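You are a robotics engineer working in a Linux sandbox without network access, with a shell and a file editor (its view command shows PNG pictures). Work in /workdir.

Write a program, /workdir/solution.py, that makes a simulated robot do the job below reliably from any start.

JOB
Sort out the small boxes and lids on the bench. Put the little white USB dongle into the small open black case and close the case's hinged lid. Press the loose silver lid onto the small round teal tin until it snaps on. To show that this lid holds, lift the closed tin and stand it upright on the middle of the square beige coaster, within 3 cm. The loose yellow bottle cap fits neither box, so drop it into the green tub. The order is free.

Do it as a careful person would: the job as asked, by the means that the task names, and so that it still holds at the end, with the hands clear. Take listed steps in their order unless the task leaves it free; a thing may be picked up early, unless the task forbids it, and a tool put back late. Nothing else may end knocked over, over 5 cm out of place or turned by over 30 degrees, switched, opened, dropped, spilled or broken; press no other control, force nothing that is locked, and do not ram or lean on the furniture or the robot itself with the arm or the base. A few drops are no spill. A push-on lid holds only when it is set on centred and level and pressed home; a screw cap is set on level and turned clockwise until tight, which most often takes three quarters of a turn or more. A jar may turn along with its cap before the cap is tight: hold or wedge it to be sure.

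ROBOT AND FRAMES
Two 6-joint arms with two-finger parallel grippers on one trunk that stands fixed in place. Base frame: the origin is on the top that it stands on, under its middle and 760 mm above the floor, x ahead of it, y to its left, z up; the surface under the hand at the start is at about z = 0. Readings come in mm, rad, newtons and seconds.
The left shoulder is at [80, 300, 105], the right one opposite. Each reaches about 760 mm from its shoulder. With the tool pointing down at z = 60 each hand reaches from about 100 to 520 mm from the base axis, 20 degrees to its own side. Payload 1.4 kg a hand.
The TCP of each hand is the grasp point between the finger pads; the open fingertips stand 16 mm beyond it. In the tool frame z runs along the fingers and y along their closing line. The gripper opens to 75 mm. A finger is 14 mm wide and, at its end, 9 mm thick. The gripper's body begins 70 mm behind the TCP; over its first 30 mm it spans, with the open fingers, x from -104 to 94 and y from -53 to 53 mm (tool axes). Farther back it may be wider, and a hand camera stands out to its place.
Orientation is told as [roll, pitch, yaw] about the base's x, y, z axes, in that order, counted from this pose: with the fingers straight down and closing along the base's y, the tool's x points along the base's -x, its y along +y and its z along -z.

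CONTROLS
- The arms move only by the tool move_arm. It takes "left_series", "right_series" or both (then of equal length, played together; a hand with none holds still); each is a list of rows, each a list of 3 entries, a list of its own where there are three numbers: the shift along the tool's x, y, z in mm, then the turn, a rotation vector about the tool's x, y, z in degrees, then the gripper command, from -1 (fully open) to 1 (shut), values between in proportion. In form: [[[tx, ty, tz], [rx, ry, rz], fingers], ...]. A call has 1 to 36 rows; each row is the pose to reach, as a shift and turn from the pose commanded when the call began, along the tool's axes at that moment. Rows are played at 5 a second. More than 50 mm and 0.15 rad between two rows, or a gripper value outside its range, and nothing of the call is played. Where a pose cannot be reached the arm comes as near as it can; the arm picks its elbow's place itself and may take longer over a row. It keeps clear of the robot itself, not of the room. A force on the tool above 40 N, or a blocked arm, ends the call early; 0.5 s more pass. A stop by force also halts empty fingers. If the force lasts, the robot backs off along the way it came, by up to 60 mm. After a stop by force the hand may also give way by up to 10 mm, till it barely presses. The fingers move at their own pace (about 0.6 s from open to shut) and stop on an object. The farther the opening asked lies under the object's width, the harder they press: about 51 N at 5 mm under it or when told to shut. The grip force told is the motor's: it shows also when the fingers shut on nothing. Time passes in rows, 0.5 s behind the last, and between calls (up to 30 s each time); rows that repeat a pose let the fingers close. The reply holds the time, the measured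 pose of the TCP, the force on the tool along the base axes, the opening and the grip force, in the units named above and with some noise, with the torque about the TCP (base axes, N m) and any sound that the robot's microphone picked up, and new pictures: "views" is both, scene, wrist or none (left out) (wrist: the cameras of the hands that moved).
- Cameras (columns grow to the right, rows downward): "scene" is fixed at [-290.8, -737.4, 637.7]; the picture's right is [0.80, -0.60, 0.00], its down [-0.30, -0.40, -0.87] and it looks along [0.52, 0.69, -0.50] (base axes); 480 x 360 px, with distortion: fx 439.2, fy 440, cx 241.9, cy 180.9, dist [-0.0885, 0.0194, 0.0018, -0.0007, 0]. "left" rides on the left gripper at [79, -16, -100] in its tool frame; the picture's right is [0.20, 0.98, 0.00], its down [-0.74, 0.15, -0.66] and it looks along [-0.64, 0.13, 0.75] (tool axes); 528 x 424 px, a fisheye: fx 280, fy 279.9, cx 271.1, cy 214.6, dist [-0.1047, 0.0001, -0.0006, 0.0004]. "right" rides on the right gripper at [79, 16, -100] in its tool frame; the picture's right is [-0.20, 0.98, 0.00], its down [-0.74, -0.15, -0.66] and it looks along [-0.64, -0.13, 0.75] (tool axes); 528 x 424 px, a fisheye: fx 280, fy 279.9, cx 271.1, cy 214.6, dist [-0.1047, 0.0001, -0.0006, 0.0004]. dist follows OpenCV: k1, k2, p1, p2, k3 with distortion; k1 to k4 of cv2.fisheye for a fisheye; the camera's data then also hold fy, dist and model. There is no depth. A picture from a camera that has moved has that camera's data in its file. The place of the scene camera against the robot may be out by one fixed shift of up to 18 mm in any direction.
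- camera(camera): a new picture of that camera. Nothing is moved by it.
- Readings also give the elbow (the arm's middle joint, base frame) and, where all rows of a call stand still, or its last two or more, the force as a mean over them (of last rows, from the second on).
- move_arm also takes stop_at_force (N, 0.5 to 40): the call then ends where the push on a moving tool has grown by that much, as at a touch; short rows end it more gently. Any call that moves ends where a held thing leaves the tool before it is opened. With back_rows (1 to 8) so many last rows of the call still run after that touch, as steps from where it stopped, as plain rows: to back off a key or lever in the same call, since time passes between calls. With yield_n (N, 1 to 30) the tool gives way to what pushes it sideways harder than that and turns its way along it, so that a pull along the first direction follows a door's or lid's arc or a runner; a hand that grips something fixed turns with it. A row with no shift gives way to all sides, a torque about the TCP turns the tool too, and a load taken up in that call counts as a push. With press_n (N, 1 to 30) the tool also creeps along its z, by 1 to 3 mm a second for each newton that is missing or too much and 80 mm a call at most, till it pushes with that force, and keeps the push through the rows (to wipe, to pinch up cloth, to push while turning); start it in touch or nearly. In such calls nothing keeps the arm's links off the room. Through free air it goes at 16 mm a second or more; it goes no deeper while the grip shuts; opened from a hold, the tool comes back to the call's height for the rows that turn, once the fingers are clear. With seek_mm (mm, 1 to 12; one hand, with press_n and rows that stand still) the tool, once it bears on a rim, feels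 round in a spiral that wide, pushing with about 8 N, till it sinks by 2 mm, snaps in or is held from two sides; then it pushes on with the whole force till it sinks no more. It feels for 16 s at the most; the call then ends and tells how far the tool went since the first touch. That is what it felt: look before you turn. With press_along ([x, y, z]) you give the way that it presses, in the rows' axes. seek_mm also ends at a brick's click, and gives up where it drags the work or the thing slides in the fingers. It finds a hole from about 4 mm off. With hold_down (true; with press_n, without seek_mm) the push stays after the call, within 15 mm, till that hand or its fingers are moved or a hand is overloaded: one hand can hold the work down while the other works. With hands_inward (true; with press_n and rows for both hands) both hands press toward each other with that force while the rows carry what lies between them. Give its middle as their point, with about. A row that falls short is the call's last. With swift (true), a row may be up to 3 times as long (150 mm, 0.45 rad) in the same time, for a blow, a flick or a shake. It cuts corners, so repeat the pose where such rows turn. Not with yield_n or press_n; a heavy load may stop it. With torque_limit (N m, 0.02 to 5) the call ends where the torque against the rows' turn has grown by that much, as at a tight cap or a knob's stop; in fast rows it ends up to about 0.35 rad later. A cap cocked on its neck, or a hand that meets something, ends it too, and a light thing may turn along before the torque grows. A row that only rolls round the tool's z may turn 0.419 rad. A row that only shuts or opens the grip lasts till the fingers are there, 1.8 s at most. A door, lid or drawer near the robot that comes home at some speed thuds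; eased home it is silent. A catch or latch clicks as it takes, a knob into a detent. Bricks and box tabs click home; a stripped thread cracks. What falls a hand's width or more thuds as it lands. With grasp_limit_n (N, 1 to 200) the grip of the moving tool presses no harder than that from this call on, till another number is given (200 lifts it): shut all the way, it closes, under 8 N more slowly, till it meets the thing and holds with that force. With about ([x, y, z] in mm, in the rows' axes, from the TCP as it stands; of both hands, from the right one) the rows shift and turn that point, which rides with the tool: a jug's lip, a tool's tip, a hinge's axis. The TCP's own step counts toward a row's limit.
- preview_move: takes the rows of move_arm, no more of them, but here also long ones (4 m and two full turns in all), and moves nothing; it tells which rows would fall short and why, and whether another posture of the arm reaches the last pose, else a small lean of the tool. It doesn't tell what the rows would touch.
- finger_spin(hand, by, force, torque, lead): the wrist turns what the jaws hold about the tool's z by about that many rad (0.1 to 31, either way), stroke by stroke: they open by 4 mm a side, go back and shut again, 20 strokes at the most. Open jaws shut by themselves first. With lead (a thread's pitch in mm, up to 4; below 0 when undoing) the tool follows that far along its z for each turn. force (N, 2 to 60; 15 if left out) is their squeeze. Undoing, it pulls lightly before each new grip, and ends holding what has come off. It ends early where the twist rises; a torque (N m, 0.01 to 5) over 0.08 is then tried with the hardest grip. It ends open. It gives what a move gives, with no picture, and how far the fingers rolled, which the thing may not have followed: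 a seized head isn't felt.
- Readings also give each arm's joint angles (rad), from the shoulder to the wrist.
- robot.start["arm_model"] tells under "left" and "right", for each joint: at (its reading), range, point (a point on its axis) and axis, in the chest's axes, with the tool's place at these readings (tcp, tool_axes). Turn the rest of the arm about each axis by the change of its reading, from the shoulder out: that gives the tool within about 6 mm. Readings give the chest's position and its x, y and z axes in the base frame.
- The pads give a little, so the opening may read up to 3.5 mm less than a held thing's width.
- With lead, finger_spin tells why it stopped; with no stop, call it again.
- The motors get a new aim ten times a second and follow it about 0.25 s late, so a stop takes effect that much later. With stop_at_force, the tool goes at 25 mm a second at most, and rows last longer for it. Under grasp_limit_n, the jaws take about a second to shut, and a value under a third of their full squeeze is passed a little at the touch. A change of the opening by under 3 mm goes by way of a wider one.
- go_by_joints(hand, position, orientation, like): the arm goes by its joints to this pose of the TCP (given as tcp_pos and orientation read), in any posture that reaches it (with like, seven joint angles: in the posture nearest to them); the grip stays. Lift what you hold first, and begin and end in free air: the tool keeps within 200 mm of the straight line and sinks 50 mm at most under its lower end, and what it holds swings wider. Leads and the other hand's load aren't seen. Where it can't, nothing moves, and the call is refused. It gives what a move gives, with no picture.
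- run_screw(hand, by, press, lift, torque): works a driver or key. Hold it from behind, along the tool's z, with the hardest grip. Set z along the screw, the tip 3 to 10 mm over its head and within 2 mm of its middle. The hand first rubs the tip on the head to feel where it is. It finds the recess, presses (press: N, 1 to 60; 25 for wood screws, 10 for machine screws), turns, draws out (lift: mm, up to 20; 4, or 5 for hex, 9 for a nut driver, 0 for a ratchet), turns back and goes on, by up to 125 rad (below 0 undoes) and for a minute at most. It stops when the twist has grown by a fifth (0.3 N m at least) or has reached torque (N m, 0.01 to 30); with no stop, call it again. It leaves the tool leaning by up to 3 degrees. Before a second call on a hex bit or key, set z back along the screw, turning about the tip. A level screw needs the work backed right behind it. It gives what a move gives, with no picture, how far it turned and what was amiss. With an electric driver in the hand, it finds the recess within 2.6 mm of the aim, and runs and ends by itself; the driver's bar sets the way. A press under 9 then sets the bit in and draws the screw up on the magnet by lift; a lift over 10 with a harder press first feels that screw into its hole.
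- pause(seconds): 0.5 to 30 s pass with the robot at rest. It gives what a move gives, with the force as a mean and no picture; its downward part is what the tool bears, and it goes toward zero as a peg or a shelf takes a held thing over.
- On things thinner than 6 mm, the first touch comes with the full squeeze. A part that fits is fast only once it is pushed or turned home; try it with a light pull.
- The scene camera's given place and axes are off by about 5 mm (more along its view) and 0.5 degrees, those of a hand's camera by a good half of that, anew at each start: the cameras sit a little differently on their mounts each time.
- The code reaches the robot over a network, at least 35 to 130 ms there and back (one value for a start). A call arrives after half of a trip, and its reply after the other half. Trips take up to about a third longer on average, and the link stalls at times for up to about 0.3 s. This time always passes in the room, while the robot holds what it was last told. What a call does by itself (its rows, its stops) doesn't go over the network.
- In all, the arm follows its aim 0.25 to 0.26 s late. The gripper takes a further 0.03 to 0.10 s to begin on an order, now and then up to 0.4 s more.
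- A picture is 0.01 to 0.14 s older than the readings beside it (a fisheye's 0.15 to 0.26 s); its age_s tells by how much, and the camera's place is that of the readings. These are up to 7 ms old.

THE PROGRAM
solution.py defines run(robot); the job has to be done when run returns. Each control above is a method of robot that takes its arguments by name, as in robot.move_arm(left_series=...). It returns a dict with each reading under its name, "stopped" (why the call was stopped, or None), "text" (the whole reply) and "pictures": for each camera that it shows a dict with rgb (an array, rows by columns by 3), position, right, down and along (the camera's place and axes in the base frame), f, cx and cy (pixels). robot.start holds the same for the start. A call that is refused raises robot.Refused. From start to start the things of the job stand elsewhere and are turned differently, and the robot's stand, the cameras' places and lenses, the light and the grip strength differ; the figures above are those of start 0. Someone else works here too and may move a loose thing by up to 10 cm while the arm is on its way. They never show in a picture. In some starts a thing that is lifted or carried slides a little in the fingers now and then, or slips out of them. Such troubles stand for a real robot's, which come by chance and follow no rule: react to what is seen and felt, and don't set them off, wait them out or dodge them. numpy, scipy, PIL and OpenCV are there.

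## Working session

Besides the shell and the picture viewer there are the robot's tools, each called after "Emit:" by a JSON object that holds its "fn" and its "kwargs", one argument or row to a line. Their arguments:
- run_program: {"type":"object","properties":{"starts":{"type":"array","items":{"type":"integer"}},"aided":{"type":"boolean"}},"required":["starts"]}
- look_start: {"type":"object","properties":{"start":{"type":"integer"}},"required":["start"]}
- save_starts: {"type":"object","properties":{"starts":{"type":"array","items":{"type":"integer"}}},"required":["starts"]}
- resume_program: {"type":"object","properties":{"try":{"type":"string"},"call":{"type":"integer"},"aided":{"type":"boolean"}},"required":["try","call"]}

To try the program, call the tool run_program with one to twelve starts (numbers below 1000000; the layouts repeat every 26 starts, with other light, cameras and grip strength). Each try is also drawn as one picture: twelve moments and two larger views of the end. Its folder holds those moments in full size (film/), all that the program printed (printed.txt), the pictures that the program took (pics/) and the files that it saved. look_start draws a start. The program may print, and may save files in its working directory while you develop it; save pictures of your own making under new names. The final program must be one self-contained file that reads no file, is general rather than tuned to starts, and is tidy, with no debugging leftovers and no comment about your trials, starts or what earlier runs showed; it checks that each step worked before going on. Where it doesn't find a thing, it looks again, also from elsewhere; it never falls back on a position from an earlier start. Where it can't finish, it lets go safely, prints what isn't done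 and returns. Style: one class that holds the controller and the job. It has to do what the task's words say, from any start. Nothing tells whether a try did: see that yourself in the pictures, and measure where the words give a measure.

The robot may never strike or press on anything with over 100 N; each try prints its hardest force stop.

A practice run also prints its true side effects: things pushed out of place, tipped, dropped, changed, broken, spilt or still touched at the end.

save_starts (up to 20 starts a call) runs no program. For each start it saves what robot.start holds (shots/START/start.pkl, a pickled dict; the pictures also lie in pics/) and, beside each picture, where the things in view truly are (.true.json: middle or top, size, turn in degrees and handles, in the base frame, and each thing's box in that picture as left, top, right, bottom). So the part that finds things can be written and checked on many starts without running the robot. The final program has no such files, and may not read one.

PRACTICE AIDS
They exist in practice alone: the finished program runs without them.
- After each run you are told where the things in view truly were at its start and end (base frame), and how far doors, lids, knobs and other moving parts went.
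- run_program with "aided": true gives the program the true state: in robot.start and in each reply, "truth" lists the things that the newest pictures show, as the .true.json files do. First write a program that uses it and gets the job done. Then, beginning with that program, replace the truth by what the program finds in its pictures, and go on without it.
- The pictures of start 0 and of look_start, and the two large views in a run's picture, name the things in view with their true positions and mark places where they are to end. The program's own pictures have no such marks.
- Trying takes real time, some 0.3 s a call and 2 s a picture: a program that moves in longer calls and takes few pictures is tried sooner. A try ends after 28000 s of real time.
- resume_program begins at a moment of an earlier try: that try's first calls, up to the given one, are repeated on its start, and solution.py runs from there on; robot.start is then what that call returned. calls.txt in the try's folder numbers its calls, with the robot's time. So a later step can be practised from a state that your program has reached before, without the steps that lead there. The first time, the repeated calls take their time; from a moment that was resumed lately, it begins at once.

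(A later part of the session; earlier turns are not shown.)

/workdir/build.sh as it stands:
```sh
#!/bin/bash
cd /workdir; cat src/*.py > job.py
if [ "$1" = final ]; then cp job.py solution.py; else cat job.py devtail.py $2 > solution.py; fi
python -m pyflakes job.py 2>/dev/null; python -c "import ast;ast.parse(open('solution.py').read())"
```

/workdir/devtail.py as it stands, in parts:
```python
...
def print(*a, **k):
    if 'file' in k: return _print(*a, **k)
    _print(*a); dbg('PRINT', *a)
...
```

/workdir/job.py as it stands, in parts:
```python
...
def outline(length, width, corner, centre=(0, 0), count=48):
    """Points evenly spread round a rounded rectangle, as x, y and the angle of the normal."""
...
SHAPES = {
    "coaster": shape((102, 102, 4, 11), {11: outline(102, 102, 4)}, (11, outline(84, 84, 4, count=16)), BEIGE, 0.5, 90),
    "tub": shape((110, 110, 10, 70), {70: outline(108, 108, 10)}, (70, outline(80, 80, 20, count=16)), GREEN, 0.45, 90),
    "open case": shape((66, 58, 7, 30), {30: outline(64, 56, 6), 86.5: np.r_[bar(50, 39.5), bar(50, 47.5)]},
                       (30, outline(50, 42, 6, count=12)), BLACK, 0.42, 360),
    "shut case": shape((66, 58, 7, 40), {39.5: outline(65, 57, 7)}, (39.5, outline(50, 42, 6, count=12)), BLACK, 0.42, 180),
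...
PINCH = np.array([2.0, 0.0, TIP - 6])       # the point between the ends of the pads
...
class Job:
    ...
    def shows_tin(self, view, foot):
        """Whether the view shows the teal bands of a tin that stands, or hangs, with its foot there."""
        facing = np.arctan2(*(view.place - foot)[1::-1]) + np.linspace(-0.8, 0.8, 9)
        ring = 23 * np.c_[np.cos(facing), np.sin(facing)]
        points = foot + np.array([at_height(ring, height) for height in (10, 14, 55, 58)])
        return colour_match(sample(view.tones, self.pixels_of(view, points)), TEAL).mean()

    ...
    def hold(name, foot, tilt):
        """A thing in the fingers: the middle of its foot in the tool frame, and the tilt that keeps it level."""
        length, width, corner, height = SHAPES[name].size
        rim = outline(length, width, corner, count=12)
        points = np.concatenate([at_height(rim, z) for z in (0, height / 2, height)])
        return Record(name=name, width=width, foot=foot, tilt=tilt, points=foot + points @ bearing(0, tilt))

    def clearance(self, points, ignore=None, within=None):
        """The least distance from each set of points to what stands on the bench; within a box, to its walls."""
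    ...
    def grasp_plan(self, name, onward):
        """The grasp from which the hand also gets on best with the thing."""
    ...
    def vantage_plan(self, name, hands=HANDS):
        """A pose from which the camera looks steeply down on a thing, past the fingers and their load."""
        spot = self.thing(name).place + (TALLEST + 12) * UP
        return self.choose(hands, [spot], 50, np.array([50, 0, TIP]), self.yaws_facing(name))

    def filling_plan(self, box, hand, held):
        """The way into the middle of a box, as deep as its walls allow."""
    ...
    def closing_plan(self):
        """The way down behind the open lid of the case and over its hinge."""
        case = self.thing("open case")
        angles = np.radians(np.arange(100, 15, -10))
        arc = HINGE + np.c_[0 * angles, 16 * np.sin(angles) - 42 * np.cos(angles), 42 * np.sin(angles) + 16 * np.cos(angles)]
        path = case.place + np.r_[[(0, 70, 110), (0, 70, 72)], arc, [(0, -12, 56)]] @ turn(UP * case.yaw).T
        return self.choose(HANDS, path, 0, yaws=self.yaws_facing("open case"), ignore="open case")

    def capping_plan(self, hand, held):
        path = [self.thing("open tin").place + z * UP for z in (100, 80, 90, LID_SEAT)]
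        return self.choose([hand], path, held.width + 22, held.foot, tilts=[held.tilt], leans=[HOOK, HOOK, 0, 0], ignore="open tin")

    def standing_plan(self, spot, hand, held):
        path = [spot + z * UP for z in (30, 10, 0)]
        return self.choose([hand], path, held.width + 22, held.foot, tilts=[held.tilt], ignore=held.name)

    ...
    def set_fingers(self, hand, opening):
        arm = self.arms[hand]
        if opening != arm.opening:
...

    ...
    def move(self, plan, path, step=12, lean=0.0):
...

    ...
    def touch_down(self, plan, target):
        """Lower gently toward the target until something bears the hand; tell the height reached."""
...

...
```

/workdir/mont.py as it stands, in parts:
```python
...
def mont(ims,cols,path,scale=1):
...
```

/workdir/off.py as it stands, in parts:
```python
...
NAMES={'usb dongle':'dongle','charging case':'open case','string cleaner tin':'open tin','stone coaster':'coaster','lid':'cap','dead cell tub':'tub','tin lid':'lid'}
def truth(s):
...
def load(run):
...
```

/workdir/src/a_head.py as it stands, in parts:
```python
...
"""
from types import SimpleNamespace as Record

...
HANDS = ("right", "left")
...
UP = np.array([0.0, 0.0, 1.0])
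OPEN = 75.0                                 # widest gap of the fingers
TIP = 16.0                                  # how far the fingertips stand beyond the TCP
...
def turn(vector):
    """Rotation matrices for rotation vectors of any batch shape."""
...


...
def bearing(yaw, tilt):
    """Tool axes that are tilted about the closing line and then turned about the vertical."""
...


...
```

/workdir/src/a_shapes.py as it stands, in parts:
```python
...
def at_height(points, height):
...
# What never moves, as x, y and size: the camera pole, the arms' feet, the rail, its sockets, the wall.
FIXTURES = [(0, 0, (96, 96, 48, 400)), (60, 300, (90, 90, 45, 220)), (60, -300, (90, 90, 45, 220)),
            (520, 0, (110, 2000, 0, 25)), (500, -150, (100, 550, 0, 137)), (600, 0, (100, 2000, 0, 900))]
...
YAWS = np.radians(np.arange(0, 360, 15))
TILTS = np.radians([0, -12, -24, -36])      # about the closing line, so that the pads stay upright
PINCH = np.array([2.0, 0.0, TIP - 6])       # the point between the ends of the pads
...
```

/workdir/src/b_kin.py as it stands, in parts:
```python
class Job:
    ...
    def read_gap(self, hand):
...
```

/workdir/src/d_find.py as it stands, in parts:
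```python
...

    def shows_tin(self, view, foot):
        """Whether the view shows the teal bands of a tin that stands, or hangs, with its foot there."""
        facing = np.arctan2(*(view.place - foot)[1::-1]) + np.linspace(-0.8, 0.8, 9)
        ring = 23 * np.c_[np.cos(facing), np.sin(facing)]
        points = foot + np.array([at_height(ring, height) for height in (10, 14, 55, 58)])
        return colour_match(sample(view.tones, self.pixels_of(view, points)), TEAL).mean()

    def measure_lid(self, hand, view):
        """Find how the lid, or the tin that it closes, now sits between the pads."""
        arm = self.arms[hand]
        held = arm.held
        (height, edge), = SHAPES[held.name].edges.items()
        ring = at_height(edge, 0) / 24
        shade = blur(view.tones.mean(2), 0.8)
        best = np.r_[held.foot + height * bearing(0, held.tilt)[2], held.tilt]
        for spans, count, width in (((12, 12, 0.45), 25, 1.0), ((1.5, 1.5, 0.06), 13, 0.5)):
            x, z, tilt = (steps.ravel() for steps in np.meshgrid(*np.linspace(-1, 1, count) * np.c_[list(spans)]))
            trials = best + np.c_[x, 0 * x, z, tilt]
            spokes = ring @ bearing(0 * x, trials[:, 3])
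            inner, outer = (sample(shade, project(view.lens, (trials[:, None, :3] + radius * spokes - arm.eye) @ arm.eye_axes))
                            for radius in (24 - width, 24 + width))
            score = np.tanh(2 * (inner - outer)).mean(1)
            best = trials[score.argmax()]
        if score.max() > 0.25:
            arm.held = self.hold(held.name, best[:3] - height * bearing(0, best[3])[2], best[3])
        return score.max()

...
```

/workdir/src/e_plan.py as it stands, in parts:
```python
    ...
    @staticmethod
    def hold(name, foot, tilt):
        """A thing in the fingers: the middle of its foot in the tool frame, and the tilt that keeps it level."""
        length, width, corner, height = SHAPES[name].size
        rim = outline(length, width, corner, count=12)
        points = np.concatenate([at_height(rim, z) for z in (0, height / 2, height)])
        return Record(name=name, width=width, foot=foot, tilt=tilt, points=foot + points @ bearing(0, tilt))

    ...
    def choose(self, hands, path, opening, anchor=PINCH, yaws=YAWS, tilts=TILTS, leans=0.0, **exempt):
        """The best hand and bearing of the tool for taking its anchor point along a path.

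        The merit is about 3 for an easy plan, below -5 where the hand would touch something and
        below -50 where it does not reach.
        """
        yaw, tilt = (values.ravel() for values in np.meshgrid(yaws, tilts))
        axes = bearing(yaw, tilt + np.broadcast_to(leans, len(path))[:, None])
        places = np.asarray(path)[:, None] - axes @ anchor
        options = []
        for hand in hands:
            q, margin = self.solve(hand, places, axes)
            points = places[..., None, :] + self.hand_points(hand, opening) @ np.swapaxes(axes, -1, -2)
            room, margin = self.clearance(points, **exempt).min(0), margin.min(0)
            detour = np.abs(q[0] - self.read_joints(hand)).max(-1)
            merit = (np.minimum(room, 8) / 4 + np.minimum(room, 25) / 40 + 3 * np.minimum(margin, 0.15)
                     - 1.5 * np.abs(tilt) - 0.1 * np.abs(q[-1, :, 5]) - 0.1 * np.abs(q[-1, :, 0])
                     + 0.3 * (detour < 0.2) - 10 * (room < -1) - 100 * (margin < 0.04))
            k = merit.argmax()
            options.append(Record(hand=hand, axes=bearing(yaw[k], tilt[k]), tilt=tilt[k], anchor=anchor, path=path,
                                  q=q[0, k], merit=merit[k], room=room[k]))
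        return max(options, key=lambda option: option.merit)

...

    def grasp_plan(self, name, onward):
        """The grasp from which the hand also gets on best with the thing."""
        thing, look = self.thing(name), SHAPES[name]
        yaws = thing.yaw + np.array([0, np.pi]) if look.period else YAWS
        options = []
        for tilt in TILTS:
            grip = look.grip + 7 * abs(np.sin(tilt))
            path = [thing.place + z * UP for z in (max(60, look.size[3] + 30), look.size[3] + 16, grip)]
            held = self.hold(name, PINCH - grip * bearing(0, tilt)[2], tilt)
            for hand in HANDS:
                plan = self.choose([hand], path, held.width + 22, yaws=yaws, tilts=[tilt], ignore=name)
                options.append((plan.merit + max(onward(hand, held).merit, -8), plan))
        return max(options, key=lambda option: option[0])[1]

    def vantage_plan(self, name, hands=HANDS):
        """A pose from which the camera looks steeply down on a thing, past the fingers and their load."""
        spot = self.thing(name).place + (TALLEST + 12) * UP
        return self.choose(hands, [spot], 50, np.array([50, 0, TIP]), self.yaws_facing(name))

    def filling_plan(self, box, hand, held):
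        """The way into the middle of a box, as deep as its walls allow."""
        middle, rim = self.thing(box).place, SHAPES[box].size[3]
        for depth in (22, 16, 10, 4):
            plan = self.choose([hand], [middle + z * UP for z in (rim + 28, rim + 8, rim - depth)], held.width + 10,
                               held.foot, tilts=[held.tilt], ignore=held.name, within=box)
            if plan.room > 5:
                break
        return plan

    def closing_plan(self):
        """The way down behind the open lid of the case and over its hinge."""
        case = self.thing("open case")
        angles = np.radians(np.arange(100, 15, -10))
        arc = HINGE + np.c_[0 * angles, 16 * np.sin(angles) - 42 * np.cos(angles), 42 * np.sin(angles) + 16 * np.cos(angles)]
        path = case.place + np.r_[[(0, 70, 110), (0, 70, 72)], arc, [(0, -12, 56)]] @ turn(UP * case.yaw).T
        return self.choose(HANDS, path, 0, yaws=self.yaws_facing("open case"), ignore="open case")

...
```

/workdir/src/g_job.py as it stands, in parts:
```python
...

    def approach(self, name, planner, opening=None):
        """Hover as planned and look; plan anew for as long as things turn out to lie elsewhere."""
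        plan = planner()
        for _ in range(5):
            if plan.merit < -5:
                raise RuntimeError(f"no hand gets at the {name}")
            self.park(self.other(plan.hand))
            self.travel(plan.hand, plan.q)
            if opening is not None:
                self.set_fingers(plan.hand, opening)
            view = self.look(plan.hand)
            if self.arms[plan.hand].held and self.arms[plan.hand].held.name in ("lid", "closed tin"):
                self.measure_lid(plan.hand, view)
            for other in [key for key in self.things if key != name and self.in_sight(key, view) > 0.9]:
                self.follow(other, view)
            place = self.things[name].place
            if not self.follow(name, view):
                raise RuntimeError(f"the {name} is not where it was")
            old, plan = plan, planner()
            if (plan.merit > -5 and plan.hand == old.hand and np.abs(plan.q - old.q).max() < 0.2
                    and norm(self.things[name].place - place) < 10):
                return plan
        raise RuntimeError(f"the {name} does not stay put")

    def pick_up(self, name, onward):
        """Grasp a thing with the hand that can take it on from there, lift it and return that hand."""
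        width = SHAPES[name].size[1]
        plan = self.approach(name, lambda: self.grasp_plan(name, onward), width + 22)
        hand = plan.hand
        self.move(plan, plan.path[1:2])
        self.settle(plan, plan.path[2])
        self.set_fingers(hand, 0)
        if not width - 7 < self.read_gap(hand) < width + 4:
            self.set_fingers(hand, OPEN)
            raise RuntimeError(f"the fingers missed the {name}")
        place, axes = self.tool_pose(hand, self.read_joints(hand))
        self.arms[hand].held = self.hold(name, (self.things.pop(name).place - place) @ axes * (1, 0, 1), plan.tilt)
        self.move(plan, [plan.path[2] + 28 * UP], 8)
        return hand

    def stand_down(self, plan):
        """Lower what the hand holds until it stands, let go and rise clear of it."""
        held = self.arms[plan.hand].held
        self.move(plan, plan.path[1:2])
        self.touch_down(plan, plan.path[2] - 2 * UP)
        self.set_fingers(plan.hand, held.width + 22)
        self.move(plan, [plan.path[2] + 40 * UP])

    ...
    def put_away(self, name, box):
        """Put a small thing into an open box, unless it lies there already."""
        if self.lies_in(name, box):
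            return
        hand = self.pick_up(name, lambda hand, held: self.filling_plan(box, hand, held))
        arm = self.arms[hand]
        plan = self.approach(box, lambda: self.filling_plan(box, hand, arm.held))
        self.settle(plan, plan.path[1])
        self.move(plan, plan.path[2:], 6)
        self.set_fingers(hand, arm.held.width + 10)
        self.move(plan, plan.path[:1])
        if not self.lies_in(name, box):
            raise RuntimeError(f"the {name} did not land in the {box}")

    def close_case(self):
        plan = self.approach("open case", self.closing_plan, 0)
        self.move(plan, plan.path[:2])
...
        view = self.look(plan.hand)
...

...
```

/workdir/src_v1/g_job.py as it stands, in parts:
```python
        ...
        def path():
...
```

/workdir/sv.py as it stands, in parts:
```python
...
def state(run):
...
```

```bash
        self.move(plan, plan.path[2:], 5)
        height = self.touch_down(plan, plan.path[-1] - 14 * UP)
        self.move(plan, [plan.path[-1] + 40 * UP])
        view = self.look(plan.hand)
        still_open, shut = (self.search(name, [view], self.things["open case"].place, 25) for name in RIVALS[0])
        if height > 53 or still_open.score > max(shut.score, SHAPES["open case"].least):
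            raise RuntimeError("the lid of the case did not shut")
        del self.things["open case"]
        self.things["shut case"] = shut

    def seat_lid(self, hand, overshoot):
        """Hook the slanted lid over the rim, draw it home and level it; return the plan if it went on."""
        arm = self.arms[hand]
        self.approach("open tin", lambda: self.vantage_plan("open tin", [hand]))
        plan = self.capping_plan(hand, arm.held)
        if plan.merit < -5:
            raise RuntimeError("no hand gets at the tin")
        self.travel(hand, plan.q)
        view = self.look(hand)
        self.measure_lid(hand, view)
        middle = self.things["open tin"].place
        if self.shows_tin(view, middle) < 0.0:
            return None
        plan = self.capping_plan(hand, arm.held)
        low_side = plan.axes[:, 0] * (1, 1, 0) / np.cos(plan.tilt)
        self.move(plan, [middle + 11 * low_side + z * UP for z in (96, 81.5)], 5, HOOK)
        self.move(plan, [middle - overshoot * low_side + 81.5 * UP], 2, HOOK)
        self.move(plan, [middle - (overshoot + 0.5) * low_side + 75.3 * UP], 2)
        self.move(plan, [middle + 74.5 * UP], 2)
        if self.touch_down(plan, middle + (LID_SEAT - 1) * UP) < 74:
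            return plan
        self.move(plan, [middle + 100 * UP], 5)
        return None

    def cap_tin(self):
        hand = self.pick_up("lid", self.capping_plan)
        plan = next(filter(None, (self.seat_lid(hand, overshoot) for overshoot in (3, 5, 4))), None)
        if not plan:
            raise RuntimeError("the lid does not go onto the tin")
        self.press_till_snap(plan)
        self.set_fingers(hand, 70)
        self.things["closed tin"] = self.things.pop("open tin")
        self.move(plan, [plan.path[0]])

    def stand_tin(self):
        """Lift the tin by its lid, which shows that the lid holds, and stand it on the coaster."""
        def onto_coaster(hand, held):
            return self.standing_plan(self.thing("coaster").place + SHAPES["coaster"].size[3] * UP, hand, held)

        tin = self.thing("closed tin")
        hand = self.pick_up("closed tin", onto_coaster)
        arm = self.arms[hand]
        view = self.look(hand)
        self.measure_lid(hand, view)
        place, axes = self.tool_pose(hand, view.q + view.play)
        if self.shows_tin(view, place + axes @ arm.held.foot) < 0.0:
            self.things["open tin"] = tin
            arm.held = self.hold("lid", PINCH * (1, 0, 0) + (TIP + 1) * UP, arm.held.tilt)
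            raise RuntimeError("the lid came off the tin")
        self.lid_proven = True
        plan = self.approach("coaster", lambda: onto_coaster(hand, arm.held))
        self.stand_down(plan)
        self.things["closed tin"] = Record(place=plan.path[2], yaw=0.0, score=0.0)

    # ------------------------------------------------------------------ the job

    def see_to_cap(self):
        self.put_away("cap", "tub")

    def see_to_case(self):
        if not (self.dongle_stowed and "shut case" in self.things):
            self.put_away("dongle", "open case")
            self.dongle_stowed = True
            self.close_case()

    def see_to_tin(self):
        def off_middle():
            return norm((self.thing("closed tin").place - self.thing("coaster").place)[:2])

        if "closed tin" not in self.things:
            self.cap_tin()
        if not self.lid_proven or off_middle() > 20:
            self.stand_tin()
        self.approach("closed tin", lambda: self.vantage_plan("closed tin"))
        if off_middle() > 20:
            raise RuntimeError("the tin is not on the middle of the coaster")

    def run(self):
        chores = [("the yellow cap is not in the tub", self.see_to_cap),
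                  ("the dongle is not shut in the case", self.see_to_case),
                  ("the tin does not stand closed on the coaster", self.see_to_tin)]
        for attempt in range(ROUNDS):
            try:
                self.take_stock((0, 7, -7)[attempt % 3])
                while chores:
                    chores[0][1]()
                    del chores[0]
            except self.setbacks as trouble:
                print(f"Setback: {trouble}")
                chores = chores[1:] + chores[:1]
            self.recover()
            if not chores:
                break
        for shortfall, _ in chores:
            print(f"Not done: {shortfall}.")


def run(robot):
    Job(robot).run()
E
python - <<'E'
s=open('/workdir/devtail.py').read()
a=s.index("_trace('search'");b=s.index("_trace('look'")
s=s[:a]+'''_trace('search', lambda s, a, k, r: '%s %dv %s -> %s yaw %.0f score %.2f' % (a[0], len(a[1]), a[3:], r.place, np.degrees(r.yaw), r.score))
_trace('approach', lambda s, a, k, r: '%s: %s yaw %.0f tilt %.0f merit %.2f room %.1f end %s' % (a[0], r.hand, np.degrees(np.arctan2(-r.axes[0, 1], r.axes[1, 1])), np.degrees(r.tilt), r.merit, r.room, r.path[-1]))
_trace('measure_lid', lambda s, a, k, r: '%.2f foot %s tilt %.1f' % (r, s.arms[a[0]].held.foot, np.degrees(s.arms[a[0]].held.tilt)))
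_trace('pick_up', lambda s, a, k, r: '%s foot %s tilt %.1f gap %.1f' % (a[0], s.arms[r].held.foot, np.degrees(s.arms[r].held.tilt), s.read_gap(r)))
_trace('shows_tin', lambda s, a, k, r: '%.2f' % r)
_trace('shows_inside', lambda s, a, k, r: '%s %s' % (a[1], r))
_trace('touch_down', lambda s, a, k, r: '%.1f' % r)
'''+s[b:]
s=s.replace("        t = time.time(); r = f(self","        t = time.time(); r = f(self")
s=s.replace("v.things = dict(self.things); return v","v.things = dict(self.things); _all.append(v); return v").replace("_add = Job.add_view","_add = Job.add_view; _all = []")
s=s.replace("        for v in job.views:\n            v.grain = None;","        job.views = [v for v in job.views if not any(v is w for w in _all)] + _all; job.setbacks = None\n        for v in job.views:\n            v.grain = None;")
s=s.replace("job.robot = spy; job.reading = robot.start;","job.robot = spy; job.setbacks = (RuntimeError, robot.Refused); job.reading = robot.start;")
s=s.replace("if f.name not in ('wrap', 'run_through', 'stay')","if f.name not in ('wrap', 'run_through', 'stay', 'slide', 'aim_at', 'photograph')").replace("[-3:-7:-1]","[-3:-9:-1]")
s=s.replace("dbg('%3d t%.0f %s %s n%d' % (s.n, res['t'], h[0], who, len(rows))","dbg('%3d t%.0f %s %s n%d' % (s.n, res['t'], h[0], '<'.join(who.split('<')[:2]), len(rows))")
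open('/workdir/devtail.py','w').write(s)
s=open('/workdir/off.py').read()
s=s.replace("'charging case':'case','string cleaner tin':'tin'","'charging case':'open case','string cleaner tin':'open tin'")
open('/workdir/off.py','w').write(s)
E
./build.sh dev
```

```text
(no output)
```

```bash
cd /workdir && cat > t10.py <<'E'
from sv import *
J=state('013');rng=np.random.default_rng(int(sys.argv[1]));mv=float(sys.argv[2])
J.reading=pickle.load(open('shots/4/start.pkl','rb'))
for h in HANDS: J.arms[h].held=None
def f(p): return '%s%+.0f/%.0f%s'%(p.hand[0],np.degrees(p.tilt),min(p.room,99),'' if p.merit>-5 else '!!' if p.merit<-50 else '!')
def nominal(n,p): return J.hold(n,PINCH-(SHAPES[n].grip+7*abs(np.sin(p.tilt)))*bearing(0,p.tilt)[2],p.tilt)
for s in range(26):
    T=truth(s)
    if len(T)<7: print(s,'missing',set(NAMES.values())-set(T));continue
    J.things={n:Record(place=np.r_[t[:2],0],yaw=t[2],score=1) for n,t in T.items()};moved=''
    if mv:
        while 1:
            n=rng.choice(list(T));a=rng.uniform(0,7);p=J.things[n].place+mv*np.array([np.cos(a),np.sin(a),0])
            if J.clearance(p[None],ignore=n)>max(SHAPES[n].size[:2])/2+10: J.things[n].place=p;moved='%s->%d,%d'%(n,*p[:2]);break
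    t=time.time();o=[]
    for n,b in(('cap','tub'),('dongle','open case')):
        v=J.vantage_plan(b);p=J.grasp_plan(n,lambda h,held:J.filling_plan(b,h,held));q=J.filling_plan(b,p.hand,nominal(n,p));del J.things[n]
        o+=[n,f(v),f(p),f(q),'z%d'%q.path[-1][2]]
    o+=['close',f(J.closing_plan())];J.things['shut case']=J.things.pop('open case')
    p=J.grasp_plan('lid',J.capping_plan);o+=['lid',f(p),f(J.vantage_plan('open tin',[p.hand])),f(J.capping_plan(p.hand,nominal('lid',p)))];del J.things['lid']
    J.things['closed tin']=J.things.pop('open tin');c=J.things['coaster'].place+11*UP
    p=J.grasp_plan('closed tin',lambda h,held:J.standing_plan(c,h,held));o+=['tin',f(p),f(J.standing_plan(c,p.hand,nominal('closed tin',p)))];J.things['closed tin'].place=c;o+=[f(J.vantage_plan('closed tin'))]
    l=' '.join(o)
    if not mv or '!' in l or '-36' in l: print(s,l,moved,'%.0fs'%(time.time()-t))
E
python t10.py 0 0
python - <<'E'
from sv import *
J=state('013');m=np.array([204.4,-171.3,0])
for i in (17,19,21,15): print(i,[round(float(J.shows_tin(J.views[i],m+z*UP)),2) for z in (-10,-5,0,5,10,15,20,25,30,45)])
J=state('010')
for i in (21,22): print(i,[round(float(J.shows_tin(J.views[i],m+d)),2) for d in [(0,0,0),(5,0,0),(-5,0,0),(0,5,0),(0,-5,0),(12,0,0),(-12,0,0),(0,12,0),(0,-12,0)]])
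E
```

```text
0 cap r+0/26 r+0/18 r+0/20 z48 dongle l+0/17 l+0/41 l+0/2 z26 close l-12/15 lid r+0/29 r+0/37 r+0/29 tin r+0/31 r+0/56 r+0/33  7s
1 cap r+0/32 r+0/18 r+0/19 z48 dongle l+0/17 l+0/35 l+0/7 z14 close l+0/32 lid r+0/34 r+0/37 r+0/32 tin r+0/51 r+0/20 l+0/33  5s
2 cap r+0/27 r+0/27 r+0/20 z48 dongle l+0/17 l-12/20 l-12/2 z26 close l+0/39 lid r+0/35 r+0/37 r+0/42 tin r+0/42 r+0/60 r+0/33  5s
3 cap r+0/33 r+0/18 r+0/15 z48 dongle l+0/17 l+0/32 l+0/6 z26 close l+0/72 lid r+0/28 r+0/37 r+0/28 tin l+0/28 l+0/60 l+0/33  5s
4 cap r+0/35 r+0/51 r+0/19 z48 dongle l+0/19 l+0/12 l+0/7 z14 close l+0/33 lid r+0/35 r+0/37 r+0/36 tin r+0/56 r+0/49 l+0/33  5s
5 cap r+0/28 r+0/24 r+0/13 z48 dongle l+0/19 l+0/21 l+0/7 z14 close l+0/49 lid r+0/18 r+0/37 r+0/80 tin l+0/79 l+0/16 l+0/14  5s
6 cap r+0/32 r+0/18 r+0/15 z48 dongle l+0/17 l+0/6 l+0/5 z26 close l+0/41 lid r+0/18 r+0/37 r+0/56 tin l+0/26 l+0/30 l+0/32  5s
7 cap r+0/35 r+0/18 r+0/19 z48 dongle l+0/17 l+0/29 l+0/4 z26 close l+0/9 lid r+0/35 r+0/37 r+0/74 tin r+0/94 r+0/15 r+0/30  6s
8 cap r+0/31 r+0/63 r+0/20 z48 dongle l-12/26 l+0/9 l+0/8 z26 close l-12/27 lid r+0/35 r+0/37 r+0/29 tin l+0/29 l+0/56 l+0/33  5s
9 cap r+0/34 r+0/12 r+0/18 z48 dongle l+0/19 l+0/38 l+0/7 z14 close l+0/43 lid r+0/33 r+0/37 r+0/84 tin r-12/96 r-12/16 r+0/33  5s
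10 cap r+0/35 r+0/51 r+0/18 z48 dongle l+0/19 l+0/36 l+0/7 z14 close l+0/47 lid r+0/35 r+0/37 r+0/59 tin r+0/78 r+0/26 r+0/33  5s
11 cap r+0/35 r+0/31 r+0/17 z48 dongle l+0/17 l+0/-32! l+0/9 z26 close l-12/31 lid r+0/35 r+0/37 r+0/29 tin r+0/36 r+0/38 r+0/33  6s
12 cap r+0/35 r+0/18 r+0/20 z48 dongle l+0/17 l+0/20 l+0/7 z14 close l+0/24 lid r+0/32 r+0/32 r+0/27 tin r+0/27 r+0/18 r+0/33  6s
13 cap r+0/30 r+0/55 r+0/18 z48 dongle l+0/19 l+0/8 l+0/7 z14 close l+0/27 lid r+0/32 r+0/27 r+0/6 tin r+0/8 r+0/20 l+0/33  6s
14 cap r+0/35 r+0/37 r+0/19 z48 dongle l+0/19 l+0/27 l+0/7 z14 close l+0/29 lid r+0/35 r+0/37 r+0/26 tin l+0/33 l+0/30 l+0/33  6s
15 cap r+0/35 r+0/51 r+0/18 z48 dongle l+0/17 l+0/8 l+0/1 z26 close l-36/23 lid r+0/28 r+0/37 r+0/82 tin r+0/82 r+0/19 r+0/33  6s
16 cap r+0/35 r+0/13 r+0/17 z48 dongle l+0/17 l+0/14 l+0/6 z14 close l-24/17 lid r+0/35 r+0/37 r+0/74 tin l+0/88 l+0/60 l+0/33  6s
17 cap r+0/32 r+0/30 r+0/19 z48 dongle l+0/19 l+0/73 l+0/6 z14 close l-12/17 lid r+0/33 r+0/37 r+0/25 tin r+0/34 r+0/34 l+0/33  6s
18 cap r+0/35 r+0/51 r+0/20 z48 dongle l+0/17 l+0/35 l+0/4 z26 close l+0/65 lid r+0/35 r+0/25 r+0/25 tin l+0/29 l+0/25 l+0/33  10s
19 missing {'dongle'}
20 cap r+0/24 r-24/28 r-24/16 z48 dongle l+0/19 l-12/0 l-12/6 z14 close l+0/52 lid r+0/18 r+0/37 r+0/46 tin r+0/66 r+0/27 l+0/33  9s
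21 cap r+0/35 r+0/38 r+0/18 z48 dongle l+0/19 l+0/-2! l+0/5 z20 close l+0/48 lid r+0/35 r+0/37 r+0/54 tin r+0/31 r+0/9 r+0/33  10s
22 cap r+0/35 r+0/17 r+0/17 z48 dongle l+0/17 l+0/30 l+0/7 z14 close l+0/32 lid r+0/34 r+0/37 r+0/45 tin r+0/65 r+0/40 l+0/33  9s
23 cap r+0/25 r+0/10 r+0/13 z48 dongle l+0/17 l+0/33 l+0/7 z14 close l+0/19 lid r+0/27 r+0/37 r+0/50 tin r+0/69 r+0/49 r+0/33  9s
24 cap r+0/35 r+0/10 r+0/18 z48 dongle l+0/19 l+0/-0 l+0/7 z14 close l+0/27 lid r+0/10 r+0/37 r+0/70 tin r+0/76 r+0/47 l+0/33  9s
25 cap r+0/35 r+0/23 r+0/18 z48 dongle l+0/19 l+0/38 l+0/3 z26 close l+0/18 lid l+0/24 l+0/37 l+0/66 tin l+0/78 l+0/8 l+0/33  9s
17 [0.5, 0.94, 0.98, 0.75, 0.21, 0.0, 0.0, 0.0, 0.0, 0.5]
19 [0.25, 0.49, 0.67, 0.95, 0.7, 0.5, 0.27, 0.0, 0.0, 0.22]
21 [0.0, 0.0, 0.0, 0.0, 0.04, 0.39, 0.89, 0.95, 0.71, 0.0]
15 [0.3, 0.88, 0.98, 0.98, 0.68, 0.2, 0.0, 0.0, 0.0, 0.48]
21 [0.68, 0.04, 0.14, 0.33, 0.47, 0.34, 0.07, 0.2, 0.23]
22 [0.82, 0.16, 0.17, 0.43, 0.55, 0.08, 0.06, 0.19, 0.25]
```

```bash
cd /workdir && cat > t11.py <<'E'
from sv import *
ims=[]
for s in (11,21,20,24,6,15,13,8):
    T=truth(s);im=np.full((300,300,3),255,np.uint8);c=T['dongle'][:2]
    for n,t in T.items():
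        L,W,r,_=SHAPES[n].size
        if n=='dongle': L=29
        P=outline(L,W,r)[:,:2]@turn(UP*t[2])[:2,:2].T+t[:2]-c
        cv2.polylines(im,[(150-P[:,::-1]*1.2).astype(np.int32)],1,(0,0,0));cv2.putText(im,n[-4:],tuple((140-(t[:2]-c)[::-1]*1.2).astype(int).tolist()),0,.4,(200,0,0))
    cv2.putText(im,'%d %s'%(s,c),(5,15),0,.5,(0,0,200));ims.append(cv2.rectangle(im,(0,0),(299,299),(0,0,0)))
mont(ims,4,'v/a.png',1)
E
python t11.py
```

```text
(no output)
```

View /workdir/v/a.png

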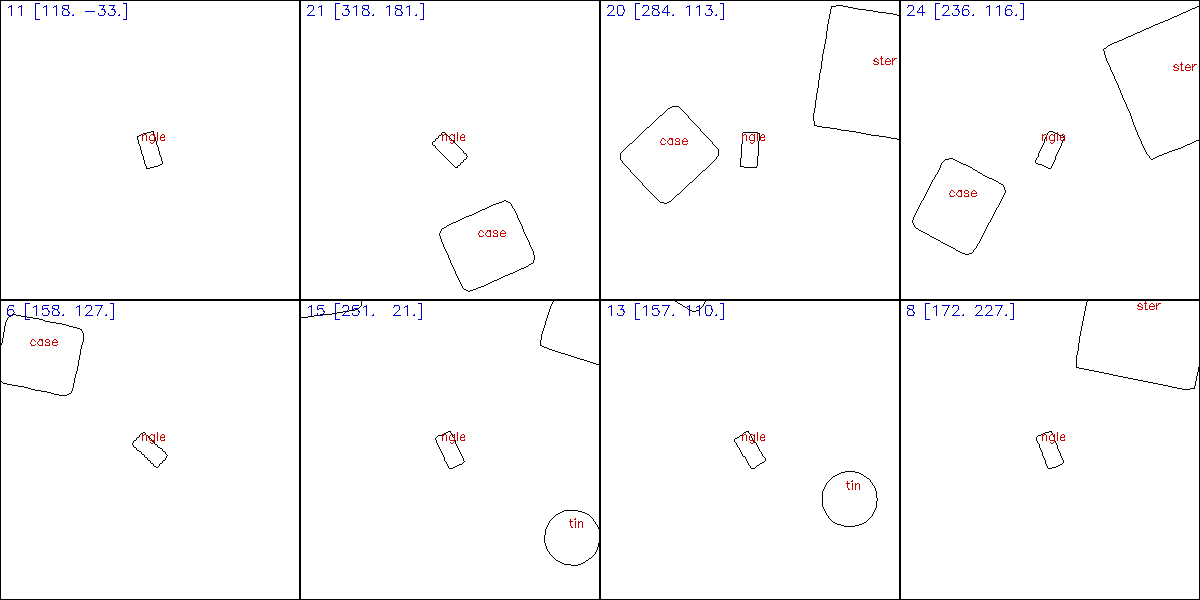

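```bash
cd /workdir && python - <<'E'
import json,numpy as np,cv2
c=json.load(open('start0/pics/000_scene.json'))
K=np.array([[c['f'],0,c['cx']],[0,c['fy'],c['cy']],[0,0,1]])
for p in [(153,262),(152,240),(148,218),(80,110),(12,2),(130,255),(177,250)]:
    u=cv2.undistortPoints(np.array([[p]],float),K,np.array(c['dist']))[0,0]
    d=u[0]*np.array(c['right'])+u[1]*np.array(c['down'])+c['along'];o=np.array(c['position'])
    print(p,(o-d*o[1]/d[1]).round())
E
python - <<'E'
s=open('/workdir/src/e_plan.py').read()
a=s.index('    def grasp_plan');b=s.index('    def vantage_plan')
s=s[:a]+'''    def grasp_plan(self, name, onward):
        """The grasp from which the hand also gets on best with the thing."""
        thing, look = self.thing(name), SHAPES[name]
        options = []
        for skew, width, shift, drawback in DONGLE_GRIPS if name == "dongle" else [(0, look.size[1], 0, 0)]:
            yaws = thing.yaw + np.radians([skew, skew + 180]) if look.period else YAWS
            spot = thing.place + turn(UP * thing.yaw) @ (shift, 0, 0)
            for hand, tilt in product(HANDS, TILTS):
                grip = look.grip + 7 * abs(np.sin(tilt))
                path = [spot + z * UP for z in (max(60, look.size[3] + 30), look.size[3] + 16, grip)]
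                plan = self.choose([hand], path, width + LEEWAY, yaws=yaws, tilts=[tilt], ignore=name)
                plan.held = self.hold(name, PINCH - grip * bearing(0, tilt)[2], tilt, width)
                plan.merit -= drawback
                options.append(plan)
        options = sorted(options, key=lambda plan: -plan.merit)[:14]
        return max(options, key=lambda plan: plan.merit + max(onward(plan.hand, plan.held).merit, -8))

'''+s[b:]
s=s.replace('''    def hold(name, foot, tilt):''','''    def hold(name, foot, tilt, width):''').replace('''        length, width, corner, height = SHAPES[name].size
        rim = outline(length, width, corner, count=12)''','''        *plan_view, height = SHAPES[name].size
        rim = outline(*plan_view, count=12)''')
a=s.index('    def filling_plan');b=s.index('    def closing_plan')
s=s[:a]+'''    def filling_plan(self, box, hand, held):
        """The way into a box, as deep as its walls allow and a little off its hinge side."""
        thing, rim = self.thing(box), SHAPES[box].size[3]
        spot = thing.place + turn(UP * thing.yaw) @ (0, -3, 0)
        for depth in (22, 16, 10, 4, -4):
            plan = self.choose([hand], [spot + z * UP for z in (rim + 28, rim + 10, rim - depth)], held.width + 8,
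                               held.foot, tilts=[held.tilt], ignore=held.name, within=box)
            if plan.room > 4:
                break
        return plan

'''+s[b:]
s=s.replace("held.width + 22","held.width + LEEWAY").replace("q=q[0, k], merit","opening=opening, q=q[0, k], merit").replace("10 * (room < -1)","10 * (room < -3)")
open('/workdir/src/e_plan.py','w').write(s)
s=open('/workdir/src/a_shapes.py').read()
s=s.replace("[0, -12, -24, -36])      #","[0, 12, -12, -24, -36])  #").replace('''HOOK =''','''LEEWAY = 20.0                               # by how much the fingers open wider than a thing
# Ways to pinch the dongle: degrees off square, width, shift along it, and loss of merit.
DONGLE_GRIPS = [(0, 14, 0, 0.0), (15, 14, 0, 0.9), (-15, 14, 0, 0.9), (90, 29, 3, 1.3)]
HOOK =''').replace("(0, 0, (96, 96, 48, 400)),","(0, 0, (100, 100, 50, 60)), (-20, 0, (70, 70, 35, 400)),\n           ")
open('/workdir/src/a_shapes.py','w').write(s)
s=open('/workdir/src/a_head.py').read()
s=s.replace("from types","from itertools import product\nfrom types")
open('/workdir/src/a_head.py','w').write(s)
s=open('/workdir/src/d_find.py').read()
s=s.replace("bearing(0, best[3])[2], best[3])","bearing(0, best[3])[2], best[3], held.width)")
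s=s.replace("def shows_tin(self, view, foot):","def shows_tin(self, view, foot, up=UP):").replace("points = foot + np.array([at_height(ring, height) for height in (10, 14, 55, 58)])","points = foot + at_height(ring, 0) + np.array([10, 14, 55, 58])[:, None, None] * up")
open('/workdir/src/d_find.py','w').write(s)
s=open('/workdir/src/g_job.py').read()
s=s.replace("def approach(self, name, planner, opening=None):","def approach(self, name, planner):").replace('''            if opening is not None:
                self.set_fingers(plan.hand, opening)
''','''            if not self.arms[plan.hand].held:
                self.set_fingers(plan.hand, plan.opening)
''').replace("self.closing_plan, 0)","self.closing_plan)")
a=s.index("        width = SHAPES[name].size[1]");b=s.index("        self.move(plan, plan.path[1:2])")
s=s[:a]+'''        plan = self.approach(name, lambda: self.grasp_plan(name, onward))
        hand, width = plan.hand, plan.held.width
        self.set_fingers(hand, plan.opening)
'''+s[b:]
s=s.replace("self.set_fingers(hand, OPEN)\n            raise","self.set_fingers(hand, max(plan.opening, self.read_gap(hand) + 6))\n            raise")
s=s.replace('''        self.arms[hand].held = self.hold(name, (self.things.pop(name).place - place) @ axes * (1, 0, 1), plan.tilt)
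''','''        foot = (np.r_[plan.path[2][:2], self.things.pop(name).place[2]] - place) @ axes * (1, 0, 1)
        self.arms[hand].held = self.hold(name, foot, plan.tilt, width)
''')
s=s.replace('''        held = self.arms[plan.hand].held
        self.move(plan, plan.path[1:2])
        self.touch_down(plan, plan.path[2] - 2 * UP)
        self.set_fingers(plan.hand, held.width + 22)''','''        self.move(plan, plan.path[1:2])
        self.touch_down(plan, plan.path[2] - 2 * UP)
        self.set_fingers(plan.hand, plan.opening)''').replace("self.set_fingers(hand, arm.held.width + 10)","self.set_fingers(hand, plan.opening)").replace("self.set_fingers(hand, 70)","self.set_fingers(hand, plan.opening)")
s=s.replace("(TIP + 1) * UP, arm.held.tilt)","(TIP + 1) * UP, arm.held.tilt, arm.held.width)")
s=s.replace("self.shows_tin(view, middle) < 0.0","self.shows_tin(view, middle) < 0.4").replace("place + axes @ arm.held.foot) < 0.0","place + axes @ arm.held.foot, axes @ bearing(0, arm.held.tilt)[2]) < 0.4")
open('/workdir/src/g_job.py','w').write(s)
s=open('/workdir/t10.py').read()
s=s.replace("return J.hold(n,PINCH-(SHAPES[n].grip+7*abs(np.sin(p.tilt)))*bearing(0,p.tilt)[2],p.tilt)","return p.held").replace("o+=[n,f(v),f(p),f(q)","o+=[n,f(v),f(p)+'w%d'%p.held.width,f(q)").replace("if not mv or '!' in l or '-36' in l:","if '!' in l or '-36' in l or '/-' in l or 'w29' in l or 'z34' in l or (not mv and s in(11,20,21,24)):")
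open('/workdir/t10.py','w').write(s)
E
(python t10.py 0 0 > /tmp/o1 2>&1 &  sleep 2; python t10.py 1 100 > /tmp/o2 2>&1; wait); cat /tmp/o1; echo; cat /tmp/o2
```

```text
(153, 262) [ 13.   0. -20.]
(152, 240) [18.  0. 41.]
(148, 218) [ 15.   0. 101.]
(80, 110) [-85.   0. 369.]
(12, 2) [-156.    0.  556.]
(130, 255) [-38.   0.  25.]
(177, 250) [ 76.  -0. -16.]
6 cap r+0/32 r+0/18w32 r+0/16 z48 dongle l+0/17 l-12/32w14 l-12/7 z34 close l+0/41 lid r+0/18 r+0/37 r+0/67 tin l+0/51 l+0/31 l+0/32  9s
11 cap r+0/35 r+0/31w32 r+0/17 z48 dongle l+0/17 l+0/13w14 l+0/8 z26 close l-12/31 lid r+0/36 r+0/37 r+0/30 tin r+0/37 r+0/39 r+0/33  9s
15 cap r+0/35 r+0/51w32 r+0/18 z48 dongle l+0/17 l+0/8w14 l+0/2 z34 close l-36/23 lid r+0/28 r+0/37 r+0/92 tin r+0/99 r+0/20 r+0/33  10s
19 missing {'dongle'}
20 cap r+0/24 r-12/39w32 r-12/6 z48 dongle l+0/19 l+12/17w29 l+12/4 z26 close l+0/52 lid r+0/18 r+0/37 r+0/46 tin r+0/66 r+0/28 l+0/33  10s
21 cap r+0/35 r+0/39w32 r+0/19 z48 dongle l+0/19 l+12/8w14 l+12/7 z26 close l+0/48 lid r+0/36 r+0/37 r+0/82 tin r+0/60 r+0/9 r+12/27  10s
24 cap r+0/35 r+0/10w32 r+0/19 z48 dongle l+0/19 l+12/12w14 l+12/6 z20 close l+0/27 lid r+0/11 r+0/37 r+0/70 tin r+0/76 r+0/47 l+0/33  9s

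2 cap r+0/27 r+0/28w32 r+0/21 z48 dongle l+0/17 l-12/17w14 l-12/7 z34 close l+0/10 lid r+0/36 r+0/37 r+0/61 tin r+0/50 r+0/60 r+0/33 open case->164,242 17s
6 cap r+0/32 r+0/18w32 r+0/16 z48 dongle l+0/17 l-12/16w14 l-12/7 z34 close l+0/41 lid r+0/18 r+0/37 r+0/67 tin l+0/51 l+0/57 l+0/33 coaster->249,103 9s
11 cap r+0/35 r+0/25w32 r+0/17 z48 dongle l+0/17 l+0/13w14 l+0/8 z26 close l-12/31 lid r+0/36 r+12/17 r+0/-29! tin r+0/-23! r+0/39 r+0/33 open tin->146,-301 9s
15 cap r+0/35 r+0/11w32 r+0/18 z48 dongle l+0/17 l+0/8w14 l+0/2 z34 close l-36/23 lid r+0/28 r+0/37 r+0/92 tin r+0/99 r+0/20 r+0/33 cap->159,-352 11s
18 cap r+0/35 r+0/52w32 r+0/18 z48 dongle l+0/17 l-12/12w14 l-12/6 z34 close l+0/36 lid r+0/36 r+0/37 r+0/48 tin l+0/32 l+0/26 l+0/33 open case->311,221 9s
19 missing {'dongle'}
20 cap r+0/24 r-12/39w32 r-12/6 z48 dongle l+0/19 l+12/17w29 l+12/4 z26 close l+0/52 lid r+0/13 r+0/37 r+0/43 tin r+0/39 r+0/28 l+0/33 open tin->293,-108 9s
21 cap r+0/35 r+0/39w32 r+0/19 z48 dongle l+0/17 l+0/-2w14 l+0/9 z26 close l+0/16 lid r+0/36 r+0/37 r+0/86 tin r+0/64 r+0/9 r+12/27 open case->333,120 9s
```

```bash
cd /workdir && python - <<'E'
s=open('/workdir/src/a_shapes.py').read()
s=s.replace("(-20, 0, (70, 70, 35, 400)),\n           ","(5, 0, (60, 60, 30, 160)), (-20, 0, (60, 60, 30, 400)),\n           ")
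open('/workdir/src/a_shapes.py','w').write(s)
s=open('/workdir/src/e_plan.py').read()
s=s.replace('''            if plan.room > 4:
                break
''','''            if plan.room > 4:
                break
        plan.merit += depth / 25
''')
open('/workdir/src/e_plan.py','w').write(s)
E
./build.sh dev
```

```text
(no output)
```

Emit:
{"fn": "run_program", "kwargs": {
  "starts": [52,53,54,55]
}}

```text
start 52: the program ran to its end; ended at 337 s after 130 calls; force stops 0; side effects: none; picture: runs/014_start52/film.png
truly, at the start (base frame, mm): usb dongle middle [292.0, 107.0, 4.0], turned -172.0 degrees; charging case middle [422.0, 204.0, 15.0], turned 34.0 degrees; charging case lid middle [400.0, 237.0, 58.0], turned to 100.0 degrees (shut 0.0, open 100.0); string cleaner tin middle [101.0, -110.0, 39.0], turned -66.0 degrees; stone coaster middle [285.0, -80.0, 6.0], turned -74.0 degrees; lid middle [250.0, -260.0, 7.0], turned 0.0 degrees; dead cell tub middle [321.0, -380.0, 35.0], turned 151.0 degrees; tin lid middle [350.0, -180.0, 6.0], turned 0.0 degrees; headphones middle [270.0, 480.0, 37.0], turned 80.0 degrees; pen pot middle [380.0, 640.0, 49.0], turned 0.0 degrees
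truly, at the end (base frame, mm): charging case middle [422.0, 204.0, 15.0], turned 34.0 degrees; charging case lid middle [422.0, 204.0, 36.0], turned to -0.0 degrees (shut 0.0, open 100.0); string cleaner tin middle [285.0, -82.0, 50.0], turned -81.0 degrees; stone coaster middle [285.0, -80.0, 6.0], turned -75.0 degrees; lid middle [324.0, -381.0, 11.0], turned -90.0 degrees; dead cell tub middle [321.0, -380.0, 35.0], turned 151.0 degrees; headphones middle [270.0, 480.0, 37.0], turned 80.0 degrees; pen pot middle [380.0, 640.0, 49.0], turned 0.0 degrees; marker pen middle [50.0, 580.0, 9.0], turned 70.0 degrees
truly, parts that move: charging case lid turns from 0 (shut) to 100 (open) degrees: 100 at the start, -0 to 100 on the way, -0 at the end

start 53: the program ran to its end; ended at 377 s after 139 calls; force stops 0; side effects: none; picture: runs/014_start53/film.png
truly, at the start (base frame, mm): usb dongle middle [226.0, 19.0, 4.0], turned 0.0 degrees; charging case middle [357.0, 141.0, 15.0], turned 26.0 degrees; charging case lid middle [340.0, 176.0, 58.0], turned to 100.0 degrees (shut 0.0, open 100.0); string cleaner tin middle [171.0, -145.0, 39.0], turned 157.0 degrees; stone coaster middle [359.0, -4.0, 6.0], turned 126.0 degrees; lid middle [250.0, -310.0, 7.0], turned 0.0 degrees; dead cell tub middle [314.0, -422.0, 35.0], turned -63.0 degrees; tin lid middle [350.0, -230.0, 6.0], turned 0.0 degrees; headphones middle [270.0, 430.0, 37.0], turned 80.0 degrees; pen pot middle [380.0, 590.0, 49.0], turned 0.0 degrees; marker pen middle [50.0, 530.0, 9.0], turned 70.0 degrees
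truly, at the end (base frame, mm): charging case middle [357.0, 141.0, 15.0], turned 26.0 degrees; charging case lid middle [357.0, 141.0, 36.0], turned to -0.0 degrees (shut 0.0, open 100.0); string cleaner tin middle [359.0, -4.0, 50.0], turned 67.0 degrees; stone coaster middle [359.0, -4.0, 6.0], turned 126.0 degrees; lid middle [318.0, -428.0, 11.0], turned -90.0 degrees; dead cell tub middle [314.0, -422.0, 35.0], turned -63.0 degrees; headphones middle [270.0, 430.0, 37.0], turned 80.0 degrees; pen pot middle [380.0, 590.0, 49.0], turned 0.0 degrees; marker pen middle [50.0, 530.0, 9.0], turned 70.0 degrees; tin lid middle [359.0, -4.0, 87.0], turned -151.0 degrees; tumbler middle [150.0, 750.0, 46.0], turned 0.0 degrees
truly, parts that move: charging case lid turns from 0 (shut) to 100 (open) degrees: 100 at the start, -0 to 100 on the way, -0 at the end

start 54: the program ran to its end; ended at 352 s after 133 calls; force stops 0; side effects: none; picture: runs/014_start54/film.png
truly, at the start (base frame, mm): usb dongle middle [215.0, 114.0, 4.0], turned -116.0 degrees; charging case middle [261.0, 215.0, 15.0], turned -102.0 degrees; charging case lid middle [300.0, 207.0, 58.0], turned to 100.0 degrees (shut 0.0, open 100.0); string cleaner tin middle [136.0, -74.0, 39.0], turned -92.0 degrees; stone coaster middle [238.0, -81.0, 6.0], turned -16.0 degrees; lid middle [250.0, -310.0, 7.0], turned 0.0 degrees; dead cell tub middle [324.0, -425.0, 35.0], turned -150.0 degrees; tin lid middle [350.0, -230.0, 6.0], turned 0.0 degrees; headphones middle [270.0, 430.0, 37.0], turned 80.0 degrees; pen pot middle [380.0, 590.0, 49.0], turned 0.0 degrees; marker pen middle [50.0, 530.0, 9.0], turned 70.0 degrees
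truly, at the end (base frame, mm): charging case middle [261.0, 215.0, 15.0], turned -103.0 degrees; charging case lid middle [261.0, 215.0, 36.0], turned to -0.0 degrees (shut 0.0, open 100.0); string cleaner tin middle [237.0, -84.0, 50.0], turned -106.0 degrees; stone coaster middle [238.0, -81.0, 6.0], turned -16.0 degrees; lid middle [324.0, -425.0, 11.0], turned -105.0 degrees; dead cell tub middle [324.0, -425.0, 35.0], turned -150.0 degrees; headphones middle [270.0, 430.0, 37.0], turned 80.0 degrees; pen pot middle [380.0, 590.0, 49.0], turned 0.0 degrees; marker pen middle [50.0, 530.0, 9.0], turned 70.0 degrees; tin lid middle [237.0, -84.0, 87.0], turned -31.0 degrees; tumbler middle [150.0, 750.0, 46.0], turned 0.0 degrees
truly, parts that move: charging case lid turns from 0 (shut) to 100 (open) degrees: 100 at the start, -0 to 100 on the way, -0 at the end

start 55: the program ran to its end; ended at 371 s after 132 calls; force stops 0; side effects: none; picture: runs/014_start55/film.png
truly, at the start (base frame, mm): usb dongle middle [117.0, 91.0, 4.0], turned -27.0 degrees; charging case middle [284.0, 328.0, 15.0], turned -119.0 degrees; charging case lid middle [318.0, 309.0, 58.0], turned to 100.0 degrees (shut 0.0, open 100.0); string cleaner tin middle [118.0, -103.0, 39.0], turned 141.0 degrees; stone coaster middle [246.0, 71.0, 6.0], turned 174.0 degrees; lid middle [250.0, -210.0, 7.0], turned 0.0 degrees; dead cell tub middle [319.0, -305.0, 35.0], turned -12.0 degrees; tin lid middle [350.0, -130.0, 6.0], turned 0.0 degrees; headphones middle [270.0, 530.0, 37.0], turned 80.0 degrees; pen pot middle [380.0, 690.0, 49.0], turned 0.0 degrees
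truly, at the end (base frame, mm): charging case middle [284.0, 328.0, 15.0], turned -119.0 degrees; charging case lid middle [284.0, 328.0, 36.0], turned to -0.0 degrees (shut 0.0, open 100.0); string cleaner tin middle [244.0, 69.0, 50.0], turned 23.0 degrees; stone coaster middle [246.0, 71.0, 6.0], turned 175.0 degrees; lid middle [346.0, -300.0, 11.0], turned -90.0 degrees; dead cell tub middle [319.0, -305.0, 35.0], turned -12.0 degrees; headphones middle [270.0, 530.0, 37.0], turned 80.0 degrees; tin lid middle [244.0, 69.0, 87.0], turned -134.0 degrees; pen pot middle [380.0, 690.0, 49.0], turned 0.0 degrees; marker pen middle [50.0, 630.0, 9.0], turned 70.0 degrees
truly, parts that move: charging case lid turns from 0 (shut) to 100 (open) degrees: 100 at the start, -0 to 100 on the way, -0 at the end
```

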